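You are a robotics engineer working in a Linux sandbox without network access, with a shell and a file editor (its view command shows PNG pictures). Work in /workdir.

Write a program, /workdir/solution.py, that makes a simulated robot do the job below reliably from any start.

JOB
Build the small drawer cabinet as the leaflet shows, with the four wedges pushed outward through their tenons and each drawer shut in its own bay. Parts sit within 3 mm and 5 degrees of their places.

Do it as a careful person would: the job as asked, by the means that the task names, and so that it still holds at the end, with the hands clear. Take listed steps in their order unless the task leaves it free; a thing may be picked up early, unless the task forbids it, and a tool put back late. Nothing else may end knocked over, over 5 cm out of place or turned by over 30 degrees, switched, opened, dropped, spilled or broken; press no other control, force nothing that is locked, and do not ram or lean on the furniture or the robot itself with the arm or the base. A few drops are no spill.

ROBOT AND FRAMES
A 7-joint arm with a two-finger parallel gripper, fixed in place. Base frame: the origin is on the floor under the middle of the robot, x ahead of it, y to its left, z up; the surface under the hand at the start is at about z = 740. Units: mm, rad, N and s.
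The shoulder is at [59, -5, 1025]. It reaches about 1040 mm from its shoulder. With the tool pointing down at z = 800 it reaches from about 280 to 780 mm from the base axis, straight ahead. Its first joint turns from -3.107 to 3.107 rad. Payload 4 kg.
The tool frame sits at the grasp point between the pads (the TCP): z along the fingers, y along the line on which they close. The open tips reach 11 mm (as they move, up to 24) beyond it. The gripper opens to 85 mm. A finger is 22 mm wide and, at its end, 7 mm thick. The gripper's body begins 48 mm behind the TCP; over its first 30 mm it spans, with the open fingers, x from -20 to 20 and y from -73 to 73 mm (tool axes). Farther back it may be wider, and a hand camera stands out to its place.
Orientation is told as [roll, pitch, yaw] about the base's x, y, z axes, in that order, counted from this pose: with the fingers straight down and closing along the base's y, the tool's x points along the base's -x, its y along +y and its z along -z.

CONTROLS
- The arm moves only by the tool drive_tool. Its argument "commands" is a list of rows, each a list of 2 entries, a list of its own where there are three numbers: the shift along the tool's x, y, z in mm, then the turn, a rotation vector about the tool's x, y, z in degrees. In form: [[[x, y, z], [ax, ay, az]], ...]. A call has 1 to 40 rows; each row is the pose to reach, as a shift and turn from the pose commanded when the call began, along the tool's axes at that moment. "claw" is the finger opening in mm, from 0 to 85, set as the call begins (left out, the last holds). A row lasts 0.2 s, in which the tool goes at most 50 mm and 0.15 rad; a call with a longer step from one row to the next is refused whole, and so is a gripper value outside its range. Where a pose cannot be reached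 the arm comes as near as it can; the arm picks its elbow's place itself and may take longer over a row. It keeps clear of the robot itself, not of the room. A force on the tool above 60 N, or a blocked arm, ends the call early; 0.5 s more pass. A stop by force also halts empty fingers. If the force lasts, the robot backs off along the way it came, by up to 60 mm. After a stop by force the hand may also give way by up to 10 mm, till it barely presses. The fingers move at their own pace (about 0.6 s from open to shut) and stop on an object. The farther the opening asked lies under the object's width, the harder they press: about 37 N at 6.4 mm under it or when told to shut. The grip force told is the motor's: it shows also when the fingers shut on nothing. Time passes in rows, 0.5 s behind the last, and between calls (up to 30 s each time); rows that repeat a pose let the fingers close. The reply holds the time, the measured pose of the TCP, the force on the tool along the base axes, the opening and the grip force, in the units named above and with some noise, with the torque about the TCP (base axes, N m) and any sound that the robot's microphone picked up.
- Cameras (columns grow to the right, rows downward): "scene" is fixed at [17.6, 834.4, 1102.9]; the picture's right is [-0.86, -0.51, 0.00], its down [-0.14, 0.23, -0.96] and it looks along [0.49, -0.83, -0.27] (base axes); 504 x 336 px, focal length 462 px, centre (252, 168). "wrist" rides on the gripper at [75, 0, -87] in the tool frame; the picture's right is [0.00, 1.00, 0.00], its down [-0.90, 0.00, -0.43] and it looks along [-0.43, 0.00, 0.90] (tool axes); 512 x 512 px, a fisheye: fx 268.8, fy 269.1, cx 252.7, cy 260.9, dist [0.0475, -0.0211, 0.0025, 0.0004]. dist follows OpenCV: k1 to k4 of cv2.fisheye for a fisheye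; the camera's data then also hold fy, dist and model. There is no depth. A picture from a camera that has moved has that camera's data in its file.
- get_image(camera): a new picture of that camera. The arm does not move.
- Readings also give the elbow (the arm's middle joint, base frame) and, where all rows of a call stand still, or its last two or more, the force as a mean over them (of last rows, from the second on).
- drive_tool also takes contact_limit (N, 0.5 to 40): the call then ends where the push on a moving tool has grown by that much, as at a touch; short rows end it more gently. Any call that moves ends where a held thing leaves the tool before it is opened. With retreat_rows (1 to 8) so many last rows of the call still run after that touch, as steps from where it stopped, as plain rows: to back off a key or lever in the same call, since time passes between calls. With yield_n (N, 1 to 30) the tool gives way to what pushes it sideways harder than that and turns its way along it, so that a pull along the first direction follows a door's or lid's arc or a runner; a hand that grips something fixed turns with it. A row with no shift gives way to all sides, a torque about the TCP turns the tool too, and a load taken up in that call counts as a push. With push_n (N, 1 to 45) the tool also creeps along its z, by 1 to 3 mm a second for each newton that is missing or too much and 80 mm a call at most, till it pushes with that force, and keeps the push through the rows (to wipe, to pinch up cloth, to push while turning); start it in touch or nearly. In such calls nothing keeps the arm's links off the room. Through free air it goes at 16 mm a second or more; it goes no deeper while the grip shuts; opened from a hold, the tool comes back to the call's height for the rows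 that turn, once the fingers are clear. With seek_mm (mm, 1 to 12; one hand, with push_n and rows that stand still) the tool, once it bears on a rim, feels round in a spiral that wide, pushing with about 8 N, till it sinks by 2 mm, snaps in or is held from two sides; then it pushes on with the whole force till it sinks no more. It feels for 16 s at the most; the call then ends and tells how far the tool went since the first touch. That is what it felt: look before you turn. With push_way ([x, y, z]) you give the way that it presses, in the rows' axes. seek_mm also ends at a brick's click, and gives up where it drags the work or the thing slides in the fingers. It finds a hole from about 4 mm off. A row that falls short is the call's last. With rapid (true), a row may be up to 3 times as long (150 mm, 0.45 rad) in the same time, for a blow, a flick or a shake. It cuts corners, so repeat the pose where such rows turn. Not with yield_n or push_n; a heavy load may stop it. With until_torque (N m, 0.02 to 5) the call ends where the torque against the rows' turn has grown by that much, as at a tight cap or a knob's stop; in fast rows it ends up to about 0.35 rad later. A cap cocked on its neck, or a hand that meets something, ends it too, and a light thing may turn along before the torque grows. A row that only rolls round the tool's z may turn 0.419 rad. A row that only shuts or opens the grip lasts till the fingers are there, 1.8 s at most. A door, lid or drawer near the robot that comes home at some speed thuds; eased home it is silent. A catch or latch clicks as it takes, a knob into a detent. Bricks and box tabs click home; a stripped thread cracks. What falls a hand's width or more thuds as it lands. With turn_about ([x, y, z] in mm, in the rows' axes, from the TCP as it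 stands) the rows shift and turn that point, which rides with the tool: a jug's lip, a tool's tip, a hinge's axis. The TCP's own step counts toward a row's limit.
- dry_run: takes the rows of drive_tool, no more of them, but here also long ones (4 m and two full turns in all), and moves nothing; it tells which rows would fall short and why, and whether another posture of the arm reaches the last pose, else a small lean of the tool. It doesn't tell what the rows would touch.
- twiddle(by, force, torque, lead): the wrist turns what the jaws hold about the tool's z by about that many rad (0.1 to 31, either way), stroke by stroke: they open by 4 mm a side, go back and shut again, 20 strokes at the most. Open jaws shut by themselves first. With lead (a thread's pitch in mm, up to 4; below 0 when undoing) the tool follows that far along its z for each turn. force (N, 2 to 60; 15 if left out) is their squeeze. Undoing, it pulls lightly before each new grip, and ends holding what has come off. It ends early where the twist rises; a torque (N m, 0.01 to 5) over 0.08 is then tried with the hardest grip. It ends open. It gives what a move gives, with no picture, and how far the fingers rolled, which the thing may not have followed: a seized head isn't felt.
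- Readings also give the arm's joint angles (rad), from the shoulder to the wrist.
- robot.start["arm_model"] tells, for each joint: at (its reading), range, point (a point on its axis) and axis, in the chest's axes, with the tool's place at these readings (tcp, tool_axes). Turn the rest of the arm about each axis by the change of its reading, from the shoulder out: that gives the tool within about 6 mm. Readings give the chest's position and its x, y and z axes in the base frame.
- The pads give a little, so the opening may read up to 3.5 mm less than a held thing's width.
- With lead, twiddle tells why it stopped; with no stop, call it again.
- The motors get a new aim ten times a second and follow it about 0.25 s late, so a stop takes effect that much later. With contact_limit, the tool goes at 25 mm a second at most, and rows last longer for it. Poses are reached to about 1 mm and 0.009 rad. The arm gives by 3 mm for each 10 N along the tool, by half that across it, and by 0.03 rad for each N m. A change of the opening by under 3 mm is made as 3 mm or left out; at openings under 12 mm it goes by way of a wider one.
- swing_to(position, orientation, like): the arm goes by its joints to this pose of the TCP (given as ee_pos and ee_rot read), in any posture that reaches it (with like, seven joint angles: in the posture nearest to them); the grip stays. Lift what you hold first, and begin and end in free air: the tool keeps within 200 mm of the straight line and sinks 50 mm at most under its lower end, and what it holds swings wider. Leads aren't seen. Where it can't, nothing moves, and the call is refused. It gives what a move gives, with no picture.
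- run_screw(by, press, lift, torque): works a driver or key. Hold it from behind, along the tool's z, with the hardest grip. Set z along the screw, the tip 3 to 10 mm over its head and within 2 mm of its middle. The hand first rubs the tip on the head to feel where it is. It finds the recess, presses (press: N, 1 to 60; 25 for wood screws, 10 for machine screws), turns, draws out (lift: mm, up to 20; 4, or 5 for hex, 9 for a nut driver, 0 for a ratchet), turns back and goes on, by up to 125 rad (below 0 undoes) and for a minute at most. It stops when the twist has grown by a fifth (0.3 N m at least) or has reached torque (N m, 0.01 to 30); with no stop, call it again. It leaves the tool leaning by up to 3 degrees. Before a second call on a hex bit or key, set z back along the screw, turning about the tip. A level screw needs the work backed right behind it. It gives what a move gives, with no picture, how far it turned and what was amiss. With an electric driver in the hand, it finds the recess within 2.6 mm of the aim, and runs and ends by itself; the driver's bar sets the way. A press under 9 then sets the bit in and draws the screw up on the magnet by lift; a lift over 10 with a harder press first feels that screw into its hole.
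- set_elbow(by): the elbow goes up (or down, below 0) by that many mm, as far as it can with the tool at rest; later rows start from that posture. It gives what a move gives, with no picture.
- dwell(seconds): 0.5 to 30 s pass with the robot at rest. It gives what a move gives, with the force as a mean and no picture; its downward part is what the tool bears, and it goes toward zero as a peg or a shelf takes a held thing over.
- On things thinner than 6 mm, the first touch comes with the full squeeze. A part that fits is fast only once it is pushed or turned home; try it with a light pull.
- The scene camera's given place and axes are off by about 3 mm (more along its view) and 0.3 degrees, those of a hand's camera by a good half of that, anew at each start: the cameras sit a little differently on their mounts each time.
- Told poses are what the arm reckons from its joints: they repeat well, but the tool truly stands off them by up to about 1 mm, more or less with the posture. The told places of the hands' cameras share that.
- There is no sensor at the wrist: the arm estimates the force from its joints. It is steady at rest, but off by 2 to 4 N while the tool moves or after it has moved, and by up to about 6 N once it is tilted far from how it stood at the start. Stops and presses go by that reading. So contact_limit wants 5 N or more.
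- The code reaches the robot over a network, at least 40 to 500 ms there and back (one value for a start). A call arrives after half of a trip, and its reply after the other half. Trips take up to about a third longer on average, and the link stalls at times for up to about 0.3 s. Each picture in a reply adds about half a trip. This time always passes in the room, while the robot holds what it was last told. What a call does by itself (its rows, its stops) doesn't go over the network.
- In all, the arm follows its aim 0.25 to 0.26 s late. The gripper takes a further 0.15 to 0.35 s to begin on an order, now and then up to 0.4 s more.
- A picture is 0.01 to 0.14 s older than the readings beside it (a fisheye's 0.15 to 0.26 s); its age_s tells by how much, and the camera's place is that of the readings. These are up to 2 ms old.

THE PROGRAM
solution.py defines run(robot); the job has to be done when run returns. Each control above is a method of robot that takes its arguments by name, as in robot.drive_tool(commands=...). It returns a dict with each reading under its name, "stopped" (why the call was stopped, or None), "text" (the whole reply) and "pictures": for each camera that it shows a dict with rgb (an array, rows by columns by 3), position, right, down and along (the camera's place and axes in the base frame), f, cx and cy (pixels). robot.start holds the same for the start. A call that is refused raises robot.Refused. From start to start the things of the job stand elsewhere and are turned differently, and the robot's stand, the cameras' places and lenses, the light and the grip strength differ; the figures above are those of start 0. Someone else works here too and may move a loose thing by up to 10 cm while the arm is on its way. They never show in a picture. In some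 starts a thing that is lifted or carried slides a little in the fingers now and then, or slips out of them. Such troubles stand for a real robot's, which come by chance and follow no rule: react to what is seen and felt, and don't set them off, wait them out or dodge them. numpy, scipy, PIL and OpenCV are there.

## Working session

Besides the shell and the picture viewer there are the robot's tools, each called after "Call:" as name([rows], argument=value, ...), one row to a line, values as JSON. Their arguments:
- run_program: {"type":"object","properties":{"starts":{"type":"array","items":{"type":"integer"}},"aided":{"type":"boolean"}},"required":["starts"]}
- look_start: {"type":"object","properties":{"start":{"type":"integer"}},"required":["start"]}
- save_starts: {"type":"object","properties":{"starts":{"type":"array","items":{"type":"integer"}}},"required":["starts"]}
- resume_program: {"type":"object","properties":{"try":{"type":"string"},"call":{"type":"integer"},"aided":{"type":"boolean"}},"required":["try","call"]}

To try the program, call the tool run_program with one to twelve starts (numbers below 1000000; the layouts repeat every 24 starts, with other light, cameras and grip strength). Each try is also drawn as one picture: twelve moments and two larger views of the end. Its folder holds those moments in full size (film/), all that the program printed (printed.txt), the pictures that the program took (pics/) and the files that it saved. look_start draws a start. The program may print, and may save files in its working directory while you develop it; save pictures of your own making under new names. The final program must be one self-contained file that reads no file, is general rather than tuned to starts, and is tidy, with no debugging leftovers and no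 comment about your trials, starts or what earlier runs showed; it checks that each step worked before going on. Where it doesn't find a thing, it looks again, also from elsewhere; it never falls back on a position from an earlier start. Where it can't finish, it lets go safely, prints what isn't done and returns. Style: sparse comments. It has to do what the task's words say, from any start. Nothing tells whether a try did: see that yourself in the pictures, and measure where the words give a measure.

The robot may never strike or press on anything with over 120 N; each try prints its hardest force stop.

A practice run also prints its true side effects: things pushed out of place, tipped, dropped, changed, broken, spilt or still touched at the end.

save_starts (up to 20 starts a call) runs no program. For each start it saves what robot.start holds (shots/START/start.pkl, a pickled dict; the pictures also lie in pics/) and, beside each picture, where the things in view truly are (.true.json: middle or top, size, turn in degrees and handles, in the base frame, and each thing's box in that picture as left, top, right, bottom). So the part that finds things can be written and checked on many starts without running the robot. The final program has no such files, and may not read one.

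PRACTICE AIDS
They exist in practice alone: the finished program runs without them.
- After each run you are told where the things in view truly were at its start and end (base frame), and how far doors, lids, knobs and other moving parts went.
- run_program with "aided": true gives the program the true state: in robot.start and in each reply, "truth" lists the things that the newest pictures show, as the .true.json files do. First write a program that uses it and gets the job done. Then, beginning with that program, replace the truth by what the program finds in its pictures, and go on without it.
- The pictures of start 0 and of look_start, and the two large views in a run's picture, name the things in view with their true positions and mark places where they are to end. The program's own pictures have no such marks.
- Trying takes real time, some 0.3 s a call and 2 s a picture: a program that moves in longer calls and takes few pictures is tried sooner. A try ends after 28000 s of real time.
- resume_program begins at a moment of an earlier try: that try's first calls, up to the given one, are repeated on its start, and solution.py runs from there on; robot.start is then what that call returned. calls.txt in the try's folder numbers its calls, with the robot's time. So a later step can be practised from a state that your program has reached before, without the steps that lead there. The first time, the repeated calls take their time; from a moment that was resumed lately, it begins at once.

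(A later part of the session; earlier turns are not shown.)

```bash
cd /workdir && cat src/e_plan.py build.py debug.py
```

```text
# ---------------------------------------------------------------- grips and seats

# the tool's pose in the part's frame, and the offset from which the open fingers come
Grip = namedtuple('Grip', 'T away width opening cost')


def grip_options(kind, base, headings, width, openings, options):
    """Each option: offset towards the camera's side, height of the fingertips, tilt in degrees and cost."""
    grips = []
    for heading, (offset, low, tilt, cost), (k, opening) in itertools.product(headings, options, enumerate(openings)):
        h, t, reach = np.radians(heading), np.radians(tilt), tip_reach(width)
        ahead = np.array([np.cos(h), np.sin(h), 0])
        at = (*base, low + reach * np.cos(t) + 11 * abs(np.sin(t))) + ahead * (offset - (reach - 8) * np.sin(t))
        away = Z * max(40.0, SHAPES[kind].hi[2] - low + 14)
        if kind == 'back' and tilt < 0:
            away = ahead * (130 - offset) + 8 * Z
        grips.append(Grip(tool_pose(*at, h, t), away, width, opening, cost + 0.6 * k))
    return grips


def tilted(offset, low, tilts, cost=0.0):
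    return [(offset, low, tilt, cost + abs(tilt) / 25) for tilt in tilts]


LENGTHWISE, CROSSWISE = (0, 180), (90, -90)
SIDE_GRIPS = grip_options('left side', (0, 0), CROSSWISE, 12, (26, 20),
                          tilted(20, 128, (0, 12, 24, -12, -24)) + tilted(20, 148, (0, 12, 24, -12, -24), 1))
DRAWER_GRIPS = [grip for base, headings, width, openings, options in (
    ((0, -26), (-90,), 58, (74, 68), [(0, 9, -24, 0), (0, 9, -32, 0.6), (-2, 9, -18, 0.6)]),
    ((0, -26), (90,), 58, (74, 68), [(0, 9, 48, 1.5), (0, 9, 58, 2)]),
    ((0, 0), CROSSWISE, 58, (74, 68), tilted(0, 14, (0, 20, 40, 55), 2)),
    ((-27, 0), CROSSWISE, 4, (18,), tilted(0, 20, (0, 25, 50), 4)),
    ((27, 0), CROSSWISE, 4, (18,), tilted(0, 20, (0, 25, 50), 4)),
    ((0, -36), LENGTHWISE, 6, (18,), tilted(0, 27, (0, 25, 50), 4)))
    for grip in grip_options(DRAWERS[0], base, headings, width, openings, options)]
GRIPS = {
    'plinth': grip_options('plinth', (0, -2.5), CROSSWISE, 59.2, (62.2,), [(0, 18.3, 0, 0)]),
    'left side': SIDE_GRIPS, 'right side': SIDE_GRIPS,
    'back': grip_options('back', (0, 0), LENGTHWISE, 6, (22,),
                         [(45, 94, 0, 0.6), (25, 95, -15, 0), (18, 96, -24, 0.5), (12, 96, -30, 1)]),
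    'divider': grip_options('divider', (0, 0), CROSSWISE, 9, (22,),
                            [(0, 19, 0, 0), (0, 19, -15, 0.7), (-16, 18, 33, 1), (-20, 18, 27, 1.3),
                             (-16, 18, 45, 2), (-8, 22, 18, 1), (-8, 23, 33, 1.6), (20, 19, 0, 0.8), (-20, 19, 0, 1),
                             (14, 19, -15, 1)]),
    'shelf': grip_options('shelf', (0, -36), LENGTHWISE, 6, (20,), tilted(-12, 10.5, (0,)) + tilted(0, 10.5, (15, 30, 45))),
    'top': (grip_options('top', (0, 0), LENGTHWISE, 12, (28,), tilted(0, 16, (0, 15, 30, 45)))
            + grip_options('top', (0, 0), CROSSWISE, 66, (80,), tilted(0, 15, (0, 20, 35, 45, 55, 62), 1))),
    'wedge': grip_options('wedge', (0, -16), CROSSWISE, 10, (24, 18), tilted(0, 2, (0, 12, -12, 25, 40, 52))),
    **dict.fromkeys(DRAWERS, DRAWER_GRIPS)}
GRIPS = {kind: sorted(grips, key=lambda grip: grip.cost) for kind, grips in GRIPS.items()}

# a part's pose in the plinth's frame, the turns that leave it the same, and offsets on its way in:
# where it waits, where it is lined up, and where it is let go
Seat = namedtuple('Seat', 'index name kind T turns wait ready free')


def seats():
    def seat(name, kind, x, y, z, wait, ready, turns=(0,), yaw=0, free=(0, 0, 0)):
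        return Seat(0, name, kind, frame((x, y, 24 + z), yaw), turns, *np.array([wait, ready, free], float))

    steps = [seat(kind, kind, x, 0, 0, (0, 0, 34), (0, 0, 19)) for kind, x in (('right side', 105), ('left side', -105))]
    steps.append(seat('back', 'back', 0, 37, 0, (0, 12, 162), (0, 0.5, 156), LENGTHWISE))
    steps += [seat('bottom divider', 'divider', x, -2.5, -7, (0, -10, 22), (0, -0.3, 11), LENGTHWISE) for x in (34.5, -34.5)]
    for level, z in (('lower', 42), ('upper', 97)):
        steps.append(seat(level + ' shelf', 'shelf', 0, -6, z, (0, -98, 0), (0, -83, 0)))
        steps.append(seat(level + ' divider', 'divider', 0, -2.5, z + 5, (0, -10, 30), (0, 0, 22), LENGTHWISE))
    steps.append(seat('top', 'top', 0, 0, 151.2, (0, 0, 54), (0, 0, 42), LENGTHWISE))
    steps += [seat('wedge', 'wedge', 101 * k, y, 163.2, (-30 * k, 0, 34), (-29 * k, 0, 1), yaw=-90 * k)
              for y in (20, -20) for k in (1, -1)]
    steps += [seat(kind, kind, x, -5, 0, (0, -93, 8), (0, -84, 1), free=(0, -38, 0))
              for kind, x in zip(DRAWERS, (-69, 0, 69))]
    return [step._replace(index=k) for k, step in enumerate(steps)]


SEATS = seats()
STAGES = [joined([(SHAPES['plinth'], frame())] + [(SHAPES[seat.kind], seat.T) for seat in SEATS[:k]])
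          for k in range(len(SEATS) + 1)]


class Thing:
    def __init__(self, kind, T, shape=None):
        self.kind, self.shape, self.T = kind, shape or SHAPES[kind], T
        self.racked = kind in dict(RACKED)

    def boxes(self):
        return [(self.T, box) for box in self.shape.boxes]

    @property
    def centre(self):
        return apply(self.T, self.shape.middle)


def moved_balls(T, balls):
    return np.c_[apply(T, balls[:, :3]), balls[:, 3]]


def release_opening(grip):
    return min(grip.opening, grip.width + 8)


def seat_pose(site, seat, turn, offset):
    return site @ shifted(seat.T @ frame(yaw=turn), offset)


class Layout:
    """What is known to stand where, and what the arm can do there. A price tells how awkward that is."""

    def __init__(self, chain):
        self.chain, self.things, self.cabinet, self.room = chain, [], None, None
        self.walls, self.furniture = [(frame((0, 0, TABLE)), (-2000, 2000, -2000, 2000, -100, 270))], []

    def furnish(self, room):
        """The rack is fixed to the table, so it tells where the table's edges, the walls and the stores are."""
        self.room = room
        self.walls = [(room, box) for box in ((-2000, 2000, -2000, 2000, -100, 0), (860, 1000, -2000, 2000, 0, 1500),
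                                              (-2000, 2000, 470, 600, 0, 1500))]
        self.furniture = [(room, (-700, -280, -150, 130, 0, 45)), (room, (-700, -420, 170, 470, 0, 270))]
        self.furniture += [(room @ T, box) for kind, T in STANDS for box in SHAPES[kind].boxes]

    def cover(self, *without):
        return self.furniture + [box for thing in self.things if thing not in without for box in thing.boxes()]

    def solids(self, *without, extra=()):
        return Boxes(self.walls + self.cover(*without) + list(extra))

    def on_table(self, shape, T):
        corners = apply(inv(self.room) @ T, grid(*np.c_[shape.lo, shape.hi]))
        return (corners[:, :2] > (-270, -222)).all() and (corners[:, :2] < (840, 400)).all()

    def price(self, solids, poses, gap, least):
        slack = min(self.chain.slack(T) for T in poses)
        if slack < 3:
            return np.inf
        clearance = solids.clearance(np.vstack([moved_balls(T, gripper_balls(gap)) for T in poses]), least + 3)
        return max(0, 30 - slack) / 15 + (least + 3 - clearance) / 3 if clearance >= least else np.inf

    def pick_price(self, T, grip, solids):
        poses = [T @ shifted(grip.T, offset) for offset in (25 * Z, *np.linspace(grip.away, 0 * Z, 4))]
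        return self.price(solids, poses, grip.opening, 1.0)

    def seat_price(self, site, seat, turn, grip, solids):
        poses = [seat_pose(site, seat, turn, offset) @ grip.T
                 for offset in (seat.wait, *np.linspace(seat.ready, seat.free, 4))]
        price = self.price(solids, poses, grip.width, 0.8)
        return price + self.price(solids, poses[-1:], release_opening(grip), 0.3) / 2 if price < np.inf else price

    def plans(self, T, site, seat, solids, count=3):
        """The cheapest ways to take a part from a pose (None: from anywhere) straight to its seat."""
        plans = []
        for grip in GRIPS[seat.kind]:
            if len(plans) >= count and grip.cost >= plans[count - 1][0]:
                break
            price = grip.cost + (0 if T is None else self.pick_price(T, grip, solids))
            for turn in seat.turns if price < np.inf else ():
                total = price + self.seat_price(site, seat, turn, grip, solids)
                if total < np.inf:
                    plans = sorted(plans + [(total, grip, turn)], key=lambda plan: plan[0])
        return plans

    def cheapest(self, T, site, seat, solids):
        return min((plan[0] for plan in self.plans(T, site, seat, solids, 1)), default=np.inf)

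    def queue(self, kind, site):
        """The things of a kind in the order of use: those that the growing cabinet would hem in come first."""
        return sorted((t for t in self.things if t.kind == kind), key=lambda t: np.linalg.norm(t.centre - site[:3, 3]))

    def way_in(self, site, seat):
        """The balls of a part on its way to the seat."""
        return np.vstack([moved_balls(seat_pose(site, seat, 0, offset), SHAPES[seat.kind].balls())
                          for offset in (seat.wait, seat.ready)])

    def site_price(self, site):
        """How awkward the whole job is with the plinth here, if the loose parts were out of the way."""
        racked, total = [t for t in self.things if t.racked], 0.0
        for seat in SEATS[-3:] + SEATS[:-3]:
            stage, options = Thing('plinth', site, STAGES[seat.index]), []
            for part in [t for t in self.queue(seat.kind, site) if t in racked] or [None]:
                others = [box for t in racked if t is not part and seat.kind not in DRAWERS for box in t.boxes()]
                if Boxes(self.furniture + others).clearance(self.way_in(site, seat)) > 4:
                    solids = Boxes(self.walls + self.furniture + others + stage.boxes())
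                    options += [(price, part) for price, _, _ in self.plans(part and part.T, site, seat, solids, 1)]
                if options:
                    break
            if not options:
                return np.inf
            total, racked = total + options[0][0], [t for t in racked if t is not options[0][1]]
        return total

    def crowd(self, balls, margin, *without):
        """The loose things that lie within a margin of the balls."""
        return [t for t in self.things
                if not t.racked and t not in without and Boxes(t.boxes()).clearance(balls) < margin]

    def site(self):
        """The best place to move the plinth to, its price and the grip for it."""
        plinth, balls = self.cabinet, SHAPES['plinth'].balls()
        loose = [t for t in self.things if not t.racked]
        fixed, solids, here = Boxes(self.cover(*loose)), self.solids(*loose), inv(self.room) @ plinth.T
        small, large = (Boxes([box for t in loose if t is not plinth and (t.kind == 'wedge') == wedge
                               for box in t.boxes()]) for wedge in (True, False))
        grips = [grip for grip in GRIPS['plinth'] if self.pick_price(plinth.T, grip, self.solids(plinth)) < np.inf]
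        sites, best = [], (np.inf, None, None)
        for x, y, yaw in grid(span(-100, 125, 25), span(-100, 80, 20), span(-50, 50, 10)):
            site = self.room @ frame(here[:3, 3] + (x, y, 0), yaw)
            body = moved_balls(site, balls)
            if self.on_table(SHAPES['plinth'], site) and fixed.clearance(body, 12) >= 12:
                crowded = 3 * (small.clearance(body, 9) < 9) + 7 * (large.clearance(body, 9) < 9)
                sites.append((np.hypot(x, y) / 40 + abs(yaw) / 20 + crowded, site))
        for effort, site in sorted(sites, key=lambda pair: pair[0]):
            if effort + 9 > best[0]:
                break
            carries = [(self.pick_price(site, grip, solids), grip) for grip in grips]
            price, grip = min(carries, key=lambda pair: pair[0], default=(np.inf, None))
            if price < np.inf:
                best = min(best, (effort + self.site_price(site), site, grip), key=lambda option: option[0])
        return best

    def spot(self, thing, seat, site, tries=400):
        """A free place from where the thing can go to its seat, and a grip that takes it there."""
        stage = Thing('plinth', site, STAGES[seat.index])
        lane = [(site, (-135, 135, -165, 60, 0, 30))] if seat.kind in DRAWERS else [(site, (-135, 135, -65, 65, 0, 30))]
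        now, later = self.solids(thing), self.solids(thing, self.cabinet, extra=stage.boxes())
        taken = Boxes(self.cover(thing) + lane)
        carries = [(grip.cost / 2 + self.pick_price(thing.T, grip, now), grip) for grip in GRIPS[thing.kind]]
        carries = [carry for carry in carries if carry[0] < np.inf]
        finals = [grip for _, grip, _ in self.plans(None, site, seat, Boxes(self.walls + stage.boxes()), 4)]
        places = apply(self.room, grid(span(-240, 810, 25), span(-195, 330, 25), [0]))
        efforts = np.array([np.linalg.norm(p - thing.T[:3, 3]) / 200 + abs(self.chain.polar(p)[0] - 560) / 120
                            for p in places])
        roomy = taken.distance(places + 10 * Z).min(0) > (thing.shape.hi - thing.shape.lo)[:2].min() / 2 + 16
        balls, best = thing.shape.balls(), (np.inf, None, None)
        for effort, place in sorted(zip(efforts[roomy], places[roomy].tolist()))[:tries if carries else 0]:
            if effort > best[0] - 1:
                break
            for yaw in range(0, 360, 30):
                T = frame(place, yaw_of(self.room) + yaw)
                gap = taken.clearance(moved_balls(T, balls))
                if gap < 14 or not self.on_table(thing.shape, T):
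                    continue
                final = min((grip.cost + self.pick_price(T, grip, later) for grip in finals), default=np.inf)
                for price, grip in carries:
                    price += effort + final + (30 - gap) / 12
                    if price < best[0]:
                        best = min(best, (price + self.pick_price(T, grip, now), T, grip), key=lambda spot: spot[0])
        return best[1:]
import sys,glob,re
mode=sys.argv[1]; extra=sys.argv[2:]
s=''.join(open(f).read() for f in sorted(glob.glob('/workdir/src/*.py')))
for f in extra: s+=open(f).read()
if mode=='final': s=''.join(l for l in s.splitlines(True) if not l.rstrip().endswith('# dbg'))
else: s+=open('/workdir/debug.py').read()
compile(s,'solution.py','exec'); open('/workdir/solution.py','w').write(s); print(len(s.splitlines()),'lines')


# ---------------------------------------------------------------- debugging
import pickle, time, traceback
np.set_printoptions(precision=2, suppress=True, linewidth=200)
REC = None
def pose(T): return np.r_[T[:3, 3], np.degrees(Rotation.from_matrix(T[:3, :3]).as_euler('xyz'))]
def note(*a):
    if REC is not None:
        s = '[%d %.0f] ' % (len(REC.log), max([d.get('clock', 0) for _, _, d in REC.log[-6:]])) + ' '.join(str(x) for x in a)
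        REC.notes.append(s)
        if REC.echo: print(s)
class Recorder:
    def __init__(s, robot, echo=False):
        s.robot, s.start, s.Refused, s.log, s.notes, s.echo = robot, robot.start, robot.Refused, [], [], echo
        s.keep('start', {}, robot.start)
    def keep(s, name, kw, d):
        e = dict(d); e['pictures'] = {c: {k: v for k, v in p.items() if k != 'rgb'} for c, p in (d.get('pictures') or {}).items()}
        s.log.append((name, kw, e))
    def __getattr__(s, name):
        def call(**kw):
            try: d = getattr(s.robot, name)(**kw)
            except s.Refused as e:
                s.log.append((name, kw, {'refused': str(e)})); note('REFUSED', e); raise
            s.keep(name, kw, d); return d
        return call
    def truth(s):
        return [d['truth'] for _, _, d in s.log if 'truth' in d]
plain_run = run
def run(robot):
    global REC
    REC = Recorder(robot); t = time.time(); c = time.process_time()
    try: plain_run(REC)
    except Exception: note(traceback.format_exc()); print(traceback.format_exc()[-600:])
    finally:
        note('wall %.0f cpu %.0f' % (time.time() - t, time.process_time() - c))
        pickle.dump(REC.log, open('log.pkl', 'wb')); open('notes.txt', 'w').write('\n'.join(REC.notes) + '\n')
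LIMIT = 99
NAMES = {'plinth': ('cabinet plinth', 12), 'left side': ('left cabinet side', 86.5), 'right side': ('right cabinet side', 86.5), 'back': ('white back panel', 75.5), 'divider': ('brown divider', 24.5),
         'shelf': ('lipped shelf', 11.5), 'top': ('crested top board', 29), 'wedge': ('dark wedge', 8), **{d: (d, 20) for d in DRAWERS}}
def versus(thing, T=None):
    if REC is None or not REC.truth(): return ''
    T = thing.T if T is None else T; name, z = NAMES[thing.kind]; c = apply(T, (0, -8 if thing.kind in DRAWERS else 0, z))
    ts = [t for t in REC.truth()[-1] if t['name'] == name]
    if not ts: return ''
    t = min(ts, key=lambda t: np.linalg.norm(c - t['centre']))
    if np.linalg.norm(c - t['centre']) > 30: return 'true?'
    return 'err %s %.0f tilt %s' % (np.round(c - t['centre'], 1), np.degrees(wrap(np.radians(yaw_of(T) + 90 * (thing.kind == 'wedge') - t['yaw']))), t['tilt'])
```

```bash
cd /workdir && cat src/f_hand.py src/g_job.py
```

```text
# ---------------------------------------------------------------- looking and handling

LOOSE = ('plinth', 'top', 'shelf', 'shelf', *DRAWERS, 'wedge', 'wedge', 'wedge', 'wedge')


class Worker:
    """Moves about, keeps the layout up to date, and takes and sets down things."""

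    def __init__(self, robot):
        self.arm = Arm(robot)
        self.chain, self.layout = self.arm.chain, Layout(self.arm.chain)
        self.finder = self.held = self.hold = self.grip = None

    def planner(self, opening=None):
        gaps = {round(min(self.arm.gap, 85))} | ({round(opening)} if opening is not None else set())
        body = [gripper_balls(gap) for gap in gaps]
        if self.held:
            body.append(moved_balls(self.hold, self.held.shape.balls()))
        return Planner(self.chain, self.layout.solids(self.held), np.vstack(body), 32 if self.held else 45)

    def reach(self, T, then=(), opening=None):
        """Goes to a pose if there is a way."""
        poses = self.planner(opening).route(self.arm.q, self.arm.aim, T, then)
        if poses is None:
            return False
        if not self.arm.glide(poses, **({} if opening is None else {'claw': float(opening)})):
            raise Trouble('the arm was stopped on its way')
        return True

    def go(self, T, then=(), opening=None):
        if self.reach(T, then, opening):
            return
        note('no route', pose(T), self.arm.q)  # dbg
        high = self.lookout(self.chain.polar(self.arm.aim[:3, 3])[1], 440, 1130, 0)
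        if self.held:
            high = tool_pose(*high[:2, 3], 1180, *tool_state(self.arm.aim)[3:])
        if self.reach(high):
            self.arm.swing(high)
        if not self.reach(T, then, opening):
            raise Trouble('the arm finds no way')

    def lookout(self, azimuth, radius, height, tilt):
        return tool_pose(*self.chain.place(radius, azimuth), height, azimuth, np.radians(tilt))

    def scan(self, xs, radius, height, tilt):
        """Pictures from above, in the directions of these places along the table."""
        views = []
        for x in xs:
            azimuth = self.chain.polar(apply(self.layout.room, (x, 0, 0)))[1]
            if self.reach(self.lookout(azimuth, radius, height, tilt), opening=0):
                views.append(self.arm.look())
        return views

    def watch(self, thing, distance, earlier=(), across=None):
        """A picture of a thing from near by, taken otherwise than the earlier ones."""
        planner, cover = self.planner(), Boxes(self.layout.cover(thing, self.held))
        lo, hi = thing.shape.lo, thing.shape.hi
        points = apply(thing.T, grid(*np.linspace(lo, hi, 4).T[:2], (lo[2] + 3, hi[2])))
        centre, azimuth, options = thing.centre, self.chain.polar(thing.centre)[1], []
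        for turn, tilt, scale in itertools.product(range(-150, 181, 30), (-20, 0, 20, 40, 58), (1, 1.3, 1.7)):
            T = tool_pose(0, 0, 0, azimuth + np.radians(turn), np.radians(tilt))
            T = shifted(T, centre - apply(T, (75 - 0.11 * distance * scale, 0, distance * scale - 87)))
            if self.chain.slack(T) < 8 or planner.clearance(T, 20) < 20:
                continue
            eye = (T @ self.arm.hand_eye)[:3, 3]
            shift, angle = apart(self.arm.aim, T)
            price = shift / 500 + angle / 150 + abs(turn) / 300 + abs(tilt) / 70 + 2 * scale
            price += 6 * cover.hide(eye, points).mean()
            price += sum(2.5 * np.exp(-(apart(view.tool, T)[1] / 60) ** 2) for view in earlier)
            if across is not None:
                price += 5 * max(0, 0.55 - abs(unit(eye - centre) @ across))
            options.append((price, T))
        for _, T in sorted(options, key=lambda option: option[0])[:4]:
            if self.reach(T):
                return self.arm.look()
        raise Trouble(f'no view of the {thing.kind}')

    def find_rack(self):
        arm, views = self.arm, []
        arm.move(shifted(arm.aim, Z * max(0, 1090 - arm.aim[2, 3])), claw=0.0)
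        arm.swing(self.lookout(np.radians(30), 400, 1120, 10))
        for azimuth in (30, 62, 5, 95, -25):
            self.go(self.lookout(np.radians(azimuth), 490, 1120, 12))
            views.append(arm.look())
            self.finder = Finder(views)
            found = views[1:] and self.finder.find(views, 'kit', (frame((0, 0, TABLE)), (-400, 1000, -800, 1000)), [], 8)
            if found:
                return views, found[0].T
        raise Trouble('the rack is nowhere to be seen')

    def collect(self, views, kinds):
        """Adds the things of these kinds that the views show, and returns the kinds that are still missing."""
        layout, missing = self.layout, []
        for kind in dict.fromkeys(kinds):
            need = kinds.count(kind)
            fits = self.finder.find(views, kind, (layout.room, (-280, 860, -240, 400)), layout.cover(), need + 2)
            layout.things += [Thing(kind, fit.T) for fit in fits[:need]]
            missing += [kind] * (need - len(fits))
        return missing

    def hunt(self, kinds):
        """Looks for things all over the table, from one side after another."""
        views = []
        for xs, *stance in (((-120, 120, 330, 520), 660, 1050, 22), ((600, 350, 100, -150), 430, 1060, 5),
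                            ((-200, 0, 220, 420, 640), 610, 1000, 45), ((680, 430, 200, -50), 590, 1010, 0)):
            if kinds:
                views = views[-5:] + self.scan(xs, *stance)
                kinds = self.collect(views, kinds)
        if kinds:
            raise Trouble('not found: ' + ', '.join(kinds))

    def survey(self):
        layout = self.layout
        views, room = self.find_rack()
        layout.furnish(room)
        layout.things = [Thing(kind, room @ T) for kind, T in RACKED]
        layout.walls.append((room, (320, 860, 150, 470, 0, 270)))
        views += self.scan((-100, 130, 360, 600), 590, 1090, 14)
        self.hunt(self.collect(views, ['plinth']))
        layout.cabinet = layout.things[-1]
        self.calibrate(views)
        room = Fit(views, SHAPES['kit'], room, spread(5, 5, 0, 0, 0, 1), layout.cabinet.boxes()).T
        layout.furnish(frame((*room[:2, 3], layout.cabinet.T[2, 3]), yaw_of(room)))
        layout.things = [Thing(kind, layout.room @ T) for kind, T in RACKED] + [layout.cabinet]
        missing = self.collect(views, LOOSE[1:-4])
        layout.furniture += self.finder.leaflet(views, layout.room, layout.cover())
        self.hunt(missing + self.collect(views, LOOSE[-4:]))
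        for thing in layout.things:  # dbg
            note(thing.kind, pose(inv(layout.room) @ thing.T), versus(thing))  # dbg

    def calibrate(self, far):
        """Finds the camera's true place on the hand, and the plinth's front, from views round the plinth."""
        plinth = self.layout.cabinet
        for _ in range(3):
            views, cover = [], self.layout.cover(plinth)
            for k in range(4):
                views.append(self.watch(plinth, 215, views, plinth.T[:3, 1] if k == 3 else None))
            fits = self.finder.find(views[-1:], 'plinth', (plinth.T, (-260, 260, -260, 260)), cover, 2)
            if fits:
                plinth.T = max((fits[0].T, fits[0].T @ frame(yaw=180)),
                               key=lambda T: self.finder.marked(views, 'plinth', T, cover))
                plinth.T, score = calibrate(views, plinth.shape, plinth.T, cover)
                note('calibrated', round(score, 2), pose(self.arm.mount), pose(plinth.T))  # dbg
                if score > 0.55:
                    return
            self.arm.mount[:] = np.eye(4)
        raise Trouble('the camera could not be checked against the plinth')

    def follow(self, thing, views, reach=6.0):
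        """Measures a thing that should be about where it was. Tells whether it is."""
        size = np.linalg.norm((thing.shape.hi - thing.shape.lo)[:2])
        limits = spread(reach, reach, 0, 0, 0, min(8.0, 110 * reach / size))
        if thing.racked:
            limits = spread(2.5, 2.5, 0.3, 0.7, 0.7, 1.5)
        fit = Fit(views, thing.shape, thing.T, limits, self.layout.cover(thing), (0, 0, 0) if thing.racked else None)
        note('follow', thing.kind, round(fit.score, 2), fit.count, pose(inv(thing.T) @ fit.T), versus(thing, fit.T))  # dbg
        if fit.score > 0.45 and fit.count > 20:
            thing.T = fit.T
            return True
        return False

    def refind(self, thing, view):
        """Looks round the place where a loose thing was."""
        area = frame((*thing.T[:2, 3], self.layout.room[2, 3])), (-220, 220, -220, 220)
        fits = self.finder.find([view], thing.kind, area, self.layout.cover(thing))
        if fits:
            note('moved', thing.kind, pose(inv(thing.T) @ fits[0].T))  # dbg
            thing.T = fits[0].T
        return bool(fits)

    def review(self, view, *without):
        """Follows the loose things that a picture shows well."""
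        for thing in self.layout.things:
            if thing.racked or thing in without or thing.shape is not SHAPES[thing.kind]:
                continue
            points = apply(thing.T, grid(*np.linspace(thing.shape.lo, thing.shape.hi, 4).T[:2], [thing.shape.hi[2] / 2]))
            if (np.linalg.norm(thing.centre - view.eye) < 330
                    and view.sees(points, Boxes(self.layout.cover(thing))).mean() > 0.9):
                if not self.follow(thing, [view], 4.0):
                    self.refind(thing, view)

    def inspect(self, thing):
        """Looks at a thing from near by until its place and its front are sure."""
        size, views = np.linalg.norm(thing.shape.hi - thing.shape.lo), []
        for lost in range(4):
            across = thing.T[:3, 0] if thing.kind == 'wedge' else None
            view = self.watch(thing, max(150, 0.8 * size), views, across)
            views.append(view)
            if not self.follow(thing, [view]):
                if thing.racked or not self.refind(thing, view):
                    wide = self.watch(thing, 330, views)
                    if thing.racked or not self.refind(thing, wide):
                        continue
                views = []
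                continue
            self.review(view, thing)
            if thing.kind not in MARKS and thing.kind != 'wedge':
                return
            fit = self.finder.prove(views, thing.kind, thing.T, self.layout.cover(thing), 4.0)
            note('inspect', thing.kind, round(fit.score, 2), round(fit.lead, 2), versus(thing, fit.T))  # dbg
            if fit.score > 0.45 and fit.lead > 0.07:
                thing.T = fit.T
                return
        raise Trouble(f'the {thing.kind} is not where it was')

    def take(self, thing, grip):
        arm, planned = self.arm, thing.T
        self.go(thing.T @ shifted(grip.T, grip.away), [thing.T @ grip.T], grip.opening)
        view = arm.look()
        if not self.follow(thing, [view], 4.0) or apart(planned, thing.T)[0] > 5:
            raise Trouble(f'the {thing.kind} has moved')
        self.review(view, thing)
        if self.layout.pick_price(thing.T, grip, self.layout.solids(thing)) == np.inf:
            raise Trouble(f'something is in the way of the {thing.kind}')
        above, G = thing.T @ shifted(grip.T, grip.away), thing.T @ grip.T
        if arm.drive([above] + line(above, G, 5) + [G], contact_limit=12.0):
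            reached = arm.tool
            arm.claw(0)
            note('gripped', thing.kind, 'gap', arm.gap, 'off', pose(inv(G) @ reached), 'F', arm.force)  # dbg
            if abs(arm.gap - grip.width) < 3:
                self.held, self.grip = thing, grip
                self.hold = shifted(inv(grip.T), (inv(reached) @ G)[:3, 3] * (1, 0, 1))
                return self.lift()
        arm.claw(grip.opening)
        arm.move(above)
        raise Trouble(f'the {thing.kind} could not be gripped')

    def lift(self):
        arm = self.arm
        height = next((h for h in (60, 40) if self.chain.slack(shifted(arm.aim, Z * h)) > 10), 25)
        arm.glide(line(arm.aim, shifted(arm.aim, Z * 20), 7) + line(shifted(arm.aim, Z * 20), shifted(arm.aim, Z * height), 15))
        self.check_grip()

    def check_grip(self):
        if abs(self.arm.gap - self.grip.width) > 3:
            raise Trouble(f'the {self.held.kind} has slipped out')

    def see_held(self, view):
        """Measures how the held thing lies in the fingers."""
        self.check_grip()
        thing, closing = self.held, np.abs(self.grip.T[:3, 1]).round()
        thing.T, pivot, cover = view.tool @ self.hold, inv(self.hold)[:3, 3], self.layout.cover(thing)
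        tight = Fit([view], thing.shape, thing.T, spread(*(1.2 - 0.6 * closing), 0.8, 0.8, 0.8), cover, pivot, False)
        wide = Fit([view], thing.shape, thing.T, spread(*(9 - 8.3 * closing), *(1 + 8 * closing)), cover, pivot)
        fit = wide if wide.score > tight.score + 0.07 else tight
        note('held', thing.kind, round(tight.score, 2), round(wide.score, 2), fit.count, pose(inv(thing.T) @ tight.T), pose(inv(thing.T) @ wide.T))  # dbg
        if fit.score > 0.35:
            thing.T, self.hold = fit.T, inv(view.tool) @ fit.T

    def let_go(self, way):
        arm, thing = self.arm, self.held
        thing.T, self.held = arm.tool @ self.hold, None
        arm.claw(release_opening(self.grip))
        arm.glide(line(arm.aim, shifted(arm.aim, way * 0.3), 8) + line(shifted(arm.aim, way * 0.3), shifted(arm.aim, way), 20))

    def set_down(self, T):
        arm, thing = self.arm, self.held
        self.go(shifted(T, Z * 45) @ inv(self.hold), [T @ inv(self.hold)])
        view = arm.look()
        self.see_held(view)
        self.review(view, thing)
        low = T @ inv(self.hold)
        arm.drive(line(arm.aim, shifted(low, Z * 20), 15))
        arm.drive(line(arm.aim, shifted(low, -Z * 0.7), 4) + [shifted(low, -Z * 0.7)], contact_limit=8.0)
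        self.let_go(self.grip.away[2] * Z)
        thing.T = frame((*thing.T[:2, 3], T[2, 3]), yaw_of(thing.T))


# ---------------------------------------------------------------- the job

class Builder(Worker):
    def __init__(self, robot):
        super().__init__(robot)
        self.done = 0

    def solids_for(self, thing, seat, site):
        stage = Thing('plinth', site, STAGES[seat.index])
        return self.layout.solids(thing, self.layout.cabinet, extra=stage.boxes())

    def fetch(self, thing, seat, site):
        """Lays a thing where it is in no one's way and can be taken to its seat."""
        self.inspect(thing)
        T, grip = self.layout.spot(thing, seat, site)
        if grip is None:
            raise Trouble(f'there is no way to bring the {thing.kind} nearer')
        note('fetch', thing.kind, pose(inv(self.layout.room) @ thing.T), pose(inv(self.layout.room) @ T), tool_state(grip.T))  # dbg
        self.take(thing, grip)
        self.set_down(T)

    def seat_for(self, thing):
        return [seat for seat in SEATS if seat.kind == thing.kind][-1]

    def place_plinth(self):
        layout, plinth = self.layout, self.layout.cabinet
        if layout.site_price(plinth.T) < 14:
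            return
        _, site, grip = layout.site()
        if grip is None:
            raise Trouble('there is no good place for the plinth')
        note('site', pose(inv(layout.room) @ site))  # dbg
        for thing in layout.crowd(moved_balls(site, plinth.shape.balls()), 9, plinth):
            self.fetch(thing, self.seat_for(thing), site)
        self.inspect(plinth)
        self.take(plinth, grip)
        self.set_down(site)
        self.inspect(plinth)

    def lay_out(self):
        """Fetches the loose parts that the cabinet would hem in later."""
        layout, site = self.layout, self.layout.cabinet.T
        for thing in [t for t in layout.things if not t.racked and t is not layout.cabinet]:
            seat = self.seat_for(thing)
            solids = self.solids_for(thing, seat, site)
            later = min(grip.cost + layout.pick_price(thing.T, grip, solids) for grip in GRIPS[thing.kind])
            now = min(grip.cost + layout.pick_price(thing.T, grip, layout.solids(thing)) for grip in GRIPS[thing.kind])
            if later == np.inf and now < np.inf:
                self.fetch(thing, seat, site)

    def choose(self, seat):
        """The thing for a seat, looked at from near by, and the grip and turn to put it in with."""
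        layout, site = self.layout, self.layout.cabinet.T
        for other in layout.crowd(layout.way_in(site, seat), 6, layout.cabinet):
            if other.kind != seat.kind or seat.kind not in DRAWERS:
                self.fetch(other, self.seat_for(other), site)
        queue = layout.queue(seat.kind, site)
        thing = next((t for t in queue if layout.cheapest(t.T, site, seat, layout.solids(t)) < np.inf), queue[0])
        for _ in range(3):
            self.inspect(thing)
            site = layout.cabinet.T
            plans = layout.plans(thing.T, site, seat, layout.solids(thing))
            if plans:
                return (thing, *plans[0][1:])
            others = [t for t in layout.things if not t.racked and t not in (thing, layout.cabinet)]
            blocker = next((t for t in others if layout.cheapest(None if not thing.racked else thing.T, site, seat, layout.solids(thing, t)) < np.inf), None)
            if thing.racked or layout.cheapest(None, site, seat, layout.solids(thing)) == np.inf:
                if blocker is None:
                    break
                self.fetch(blocker, self.seat_for(blocker), site)
            else:
                self.fetch(thing, seat, site)
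        raise Trouble(f'the {seat.name} is out of reach')

    def see_cabinet(self, view):
        cabinet = self.layout.cabinet
        fit = Fit([view], cabinet.shape, cabinet.T, spread(5, 5, 0.4, 0, 0, 2), self.layout.cover(cabinet), (0, 0, 0))
        note('cabinet', round(fit.score, 2), fit.count, pose(inv(cabinet.T) @ fit.T), versus(cabinet, fit.T))  # dbg
        if fit.score < 0.4:
            raise Trouble('the cabinet is not where it was')
        cabinet.T = frame((*fit.T[:2, 3], cabinet.T[2, 3]), yaw_of(fit.T))
        return fit.T

    def measure(self, seat, turn):
        """Looks at the held part and the cabinet. Returns the cabinet's pose and the part's offset from its seat."""
        view = self.arm.look()
        self.see_held(view)
        site = self.see_cabinet(view)
        return site, inv(site) @ self.held.T @ inv(seat.T @ frame(yaw=turn))

    def put_in(self, seat, turn):
        arm, cabinet = self.arm, self.layout.cabinet

        def tool_at(site, offset):
            return seat_pose(site, seat, turn, offset) @ inv(self.hold)

        def offset_of(site):
            return (inv(site) @ self.held.T)[:3, 3] - seat.T[:3, 3]

        self.go(tool_at(cabinet.T, seat.wait), [tool_at(cabinet.T, seat.ready), tool_at(cabinet.T, seat.free)])
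        way = unit(seat.free - seat.ready)
        for attempt in range(4):
            site, _ = self.measure(seat, turn)
            if attempt == 0:
                arm.move(tool_at(site, (seat.wait + seat.ready) / 2 if seat.kind == 'wedge' else seat.ready), 8)
                site, _ = self.measure(seat, turn)
            arm.move(tool_at(site, seat.ready), 8)
            note('ready', seat.name, pose(inv(tool_at(site, seat.ready)) @ arm.tool), 'F', arm.force)  # dbg
            start, entered, end = (tool_at(site, o) for o in (seat.ready, seat.ready + 12 * way, seat.free + 1.2 * way))
            through = arm.drive(line(start, entered, 2.5) + line(entered, end, 5) + [end], contact_limit=12.0)
            note('pushed', through, 'F', arm.force, arm.reply['torque'], arm.reply.get('sound'), arm.reply.get('sounds'))  # dbg
            site, error = self.measure(seat, turn)
            short = (seat.free - offset_of(site)) @ way
            note('short %.1f' % short, offset_of(site), pose(error)[3:], versus(self.held))  # dbg
            if short < 1.8:
                return
            arm.move(shifted(arm.aim, -site[:3, :3] @ way * (np.linalg.norm(seat.free - seat.ready) - short)), 8)
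        raise Trouble(f'the {seat.name} does not go in')

    def shut(self, seat):
        """Pushes a drawer home with a fingertip on each side of its knob."""
        arm, site = self.arm, self.layout.cabinet.T

        def pusher(site, y):
            T = tool_pose(0, 0, 0, -np.pi / 2, np.radians(-36))
            low, front = apply(T, (11, 0, tip_reach(26)))[2], apply(T, (-11, 0, tip_reach(26)))[1]
            return site @ shifted(T, seat.T[:3, 3] + (0, y - 39 - front, 5 - low))

        self.go(pusher(site, seat.free[1] - 24), [pusher(site, 0)], 26)
        site = self.see_cabinet(arm.look())
        arm.drive(line(arm.aim, pusher(site, 0.6), 4) + [pusher(site, 0.6)], contact_limit=14.0)
        arm.move(pusher(site, -30), 12)

    def build(self, seat):
        layout = self.layout
        thing, grip, turn = self.choose(seat)
        note('==', seat.name, tool_state(grip.T), grip.opening, turn)  # dbg
        self.take(thing, grip)
        self.put_in(seat, turn)
        site = layout.cabinet.T
        if seat.kind in DRAWERS:
            self.let_go(site[:3, :3] @ (0, -40, 30))
            self.shut(seat)
            thing.T = layout.cabinet.T @ seat.T
        else:
            self.let_go(site[:3, :3] @ (0, -14, 14) + 30 * Z if seat.kind == 'shelf' else Z * max(grip.away[2], 45))
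        view = self.arm.look()
        site = self.see_cabinet(view)
        fit = Fit([view], thing.shape, seat_pose(site, seat, 0, 0 * Z), spread(3, 3, 3, 2, 2, 2), layout.cover(thing))
        note('seated', seat.name, round(fit.score, 2), fit.count, pose(inv(seat_pose(site, seat, 0, 0 * Z)) @ fit.T), versus(thing, fit.T))  # dbg
        layout.things.remove(thing)
        self.done += 1
        layout.cabinet.shape = STAGES[self.done]

    def work(self):
        self.survey()
        self.place_plinth()
        self.lay_out()
        for seat in SEATS[:LIMIT]:
            self.build(seat)


def run(robot):
    builder = Builder(robot)
    builder.work()
```

Call:
run_program(starts=[1,6], aided=true)

```text
start 1: the program ran to its end; ended at 88 s after 40 calls; force stops 0; side effects: none; picture: runs/013_start1/film.png
truly, at the start (base frame, mm): cabinet plinth middle [546.0, 126.0, 752.0], turned -44.0 degrees; left cabinet side middle [277.0, 464.0, 850.0], turned -45.0 degrees; right cabinet side middle [312.0, 429.0, 850.0], turned -45.0 degrees; white back panel middle [620.0, 224.0, 822.0], turned -45.0 degrees; brown divider middle [349.0, 392.0, 775.0], turned -45.0 degrees; brown divider middle [380.0, 361.0, 775.0], turned -45.0 degrees; brown divider middle [411.0, 330.0, 775.0], turned -45.0 degrees; brown divider middle [443.0, 298.0, 775.0], turned -45.0 degrees; lipped shelf middle [685.0, -150.0, 751.0], turned -40.0 degrees; lipped shelf middle [736.0, -54.0, 751.0], turned -45.0 degrees; crested top board middle [833.0, 27.0, 769.0], turned -45.0 degrees; dark wedge middle [388.0, 212.0, 748.0], turned 125.0 degrees; dark wedge middle [443.0, 83.0, 748.0], turned -60.0 degrees; dark wedge middle [479.0, 14.0, 748.0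], turned 48.0 degrees; dark wedge middle [560.0, -66.0, 748.0], turned -145.0 degrees; blue drawer middle [176.0, 436.0, 760.0], turned -134.0 degrees
truly, at the end (base frame, mm): cabinet plinth middle [546.0, 126.0, 752.0], turned -44.0 degrees; left cabinet side middle [277.0, 464.0, 850.0], turned -45.0 degrees; right cabinet side middle [312.0, 429.0, 850.0], turned -45.0 degrees; white back panel middle [620.0, 224.0, 822.0], turned -45.0 degrees; brown divider middle [349.0, 392.0, 775.0], turned -45.0 degrees; brown divider middle [380.0, 361.0, 775.0], turned -45.0 degrees; brown divider middle [411.0, 330.0, 775.0], turned -45.0 degrees; brown divider middle [443.0, 298.0, 775.0], turned -45.0 degrees; lipped shelf middle [685.0, -150.0, 751.0], turned -40.0 degrees; lipped shelf middle [736.0, -54.0, 751.0], turned -45.0 degrees; crested top board middle [833.0, 27.0, 769.0], turned -45.0 degrees; dark wedge middle [388.0, 212.0, 748.0], turned 125.0 degrees; dark wedge middle [443.0, 83.0, 748.0], turned -60.0 degrees; dark wedge middle [479.0, 14.0, 748.0], turned 48.0 degrees; dark wedge middle [560.0, -66.0, 748.0], turned -145.0 degrees; blue drawer middle [176.0, 436.0, 760.0], turned -134.0 degrees
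Traceback (most recent call last):
  File "solution.py", line 1615, in run
    try: plain_run(REC)
         ~~~~~~~~~^^^^^
  File "solution.py", line 1582, in run
    builder.work()
    ~~~~~~~~~~~~^^
  File "solution.py", line 1573, in work
    self.survey()
    ~~~~~~~~~~~^^
  File "solution.py", line 1270, in survey
    self.calibrate(views)
    ~~~~~~~~~~~~~~^^^^^^^
  File "solution.py", line 1296, in calibrate
    raise Trouble('the camera could not be checked against the plinth')
<run_path>.Trouble: the camera could not be checked against the plinth

start 6: the program ran to its end; ended at 110 s after 54 calls; force stops 0; side effects: kc side1 is still touched; picture: runs/013_start6/film.png
truly, at the start (base frame, mm): cabinet plinth middle [551.0, 256.0, 752.0], turned -38.0 degrees; left cabinet side middle [277.0, 605.0, 850.0], turned -45.0 degrees; right cabinet side middle [313.0, 570.0, 850.0], turned -45.0 degrees; white back panel middle [620.0, 366.0, 822.0], turned -45.0 degrees; brown divider middle [349.0, 533.0, 775.0], turned -45.0 degrees; brown divider middle [380.0, 502.0, 775.0], turned -45.0 degrees; brown divider middle [412.0, 471.0, 775.0], turned -45.0 degrees; brown divider middle [443.0, 440.0, 775.0], turned -45.0 degrees; lipped shelf middle [651.0, -1.0, 751.0], turned -47.0 degrees; lipped shelf middle [784.0, 36.0, 751.0], turned -33.0 degrees; crested top board middle [890.0, 128.0, 769.0], turned 135.0 degrees; dark wedge middle [569.0, 515.0, 748.0], turned 108.0 degrees; dark wedge middle [514.0, 121.0, 748.0], turned -58.0 degrees; dark wedge middle [435.0, 210.0, 748.0], turned 128.0 degrees; blue drawer middle [155.0, 532.0, 760.0], turned -87.0 degrees; red drawer middle [286.0, 425.0, 760.0], turned -40.0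 degrees
truly, at the end (base frame, mm): cabinet plinth middle [551.0, 256.0, 752.0], turned -38.0 degrees; left cabinet side middle [277.0, 605.0, 850.0], turned -45.0 degrees; right cabinet side middle [619.0, 174.0, 866.0], turned -38.0 degrees; white back panel middle [620.0, 366.0, 822.0], turned -45.0 degrees; brown divider middle [349.0, 533.0, 775.0], turned -45.0 degrees; brown divider middle [380.0, 502.0, 775.0], turned -45.0 degrees; brown divider middle [412.0, 471.0, 775.0], turned -45.0 degrees; brown divider middle [443.0, 440.0, 775.0], turned -45.0 degrees; lipped shelf middle [651.0, -1.0, 751.0], turned -47.0 degrees; lipped shelf middle [784.0, 36.0, 751.0], turned -33.0 degrees; crested top board middle [890.0, 128.0, 769.0], turned 135.0 degrees; dark wedge middle [569.0, 515.0, 748.0], turned 108.0 degrees; dark wedge middle [514.0, 121.0, 748.0], turned -58.0 degrees; dark wedge middle [435.0, 210.0, 748.0], turned 128.0 degrees; blue drawer middle [155.0, 532.0, 760.0], turned -87.0 degrees; red drawer middle [286.0, 425.0, 760.0], turned -40.0 degrees
Traceback (most recent call last):
  File "solution.py", line 1615, in run
    try: plain_run(REC)
         ~~~~~~~~~^^^^^
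  File "solution.py", line 1582, in run
    builder.work()
    ~~~~~~~~~~~~^^
  File "solution.py", line 1577, in work
    self.build(seat)
    ~~~~~~~~~~^^^^^^
  File "solution.py", line 1556, in build
    self.put_in(seat, turn)
    ~~~~~~~~~~~^^^^^^^^^^^^
  File "solution.py", line 1535, in put_in
    raise Trouble(f'the {seat.name} does not go in')
<run_path>.Trouble: the right side does not go in
```

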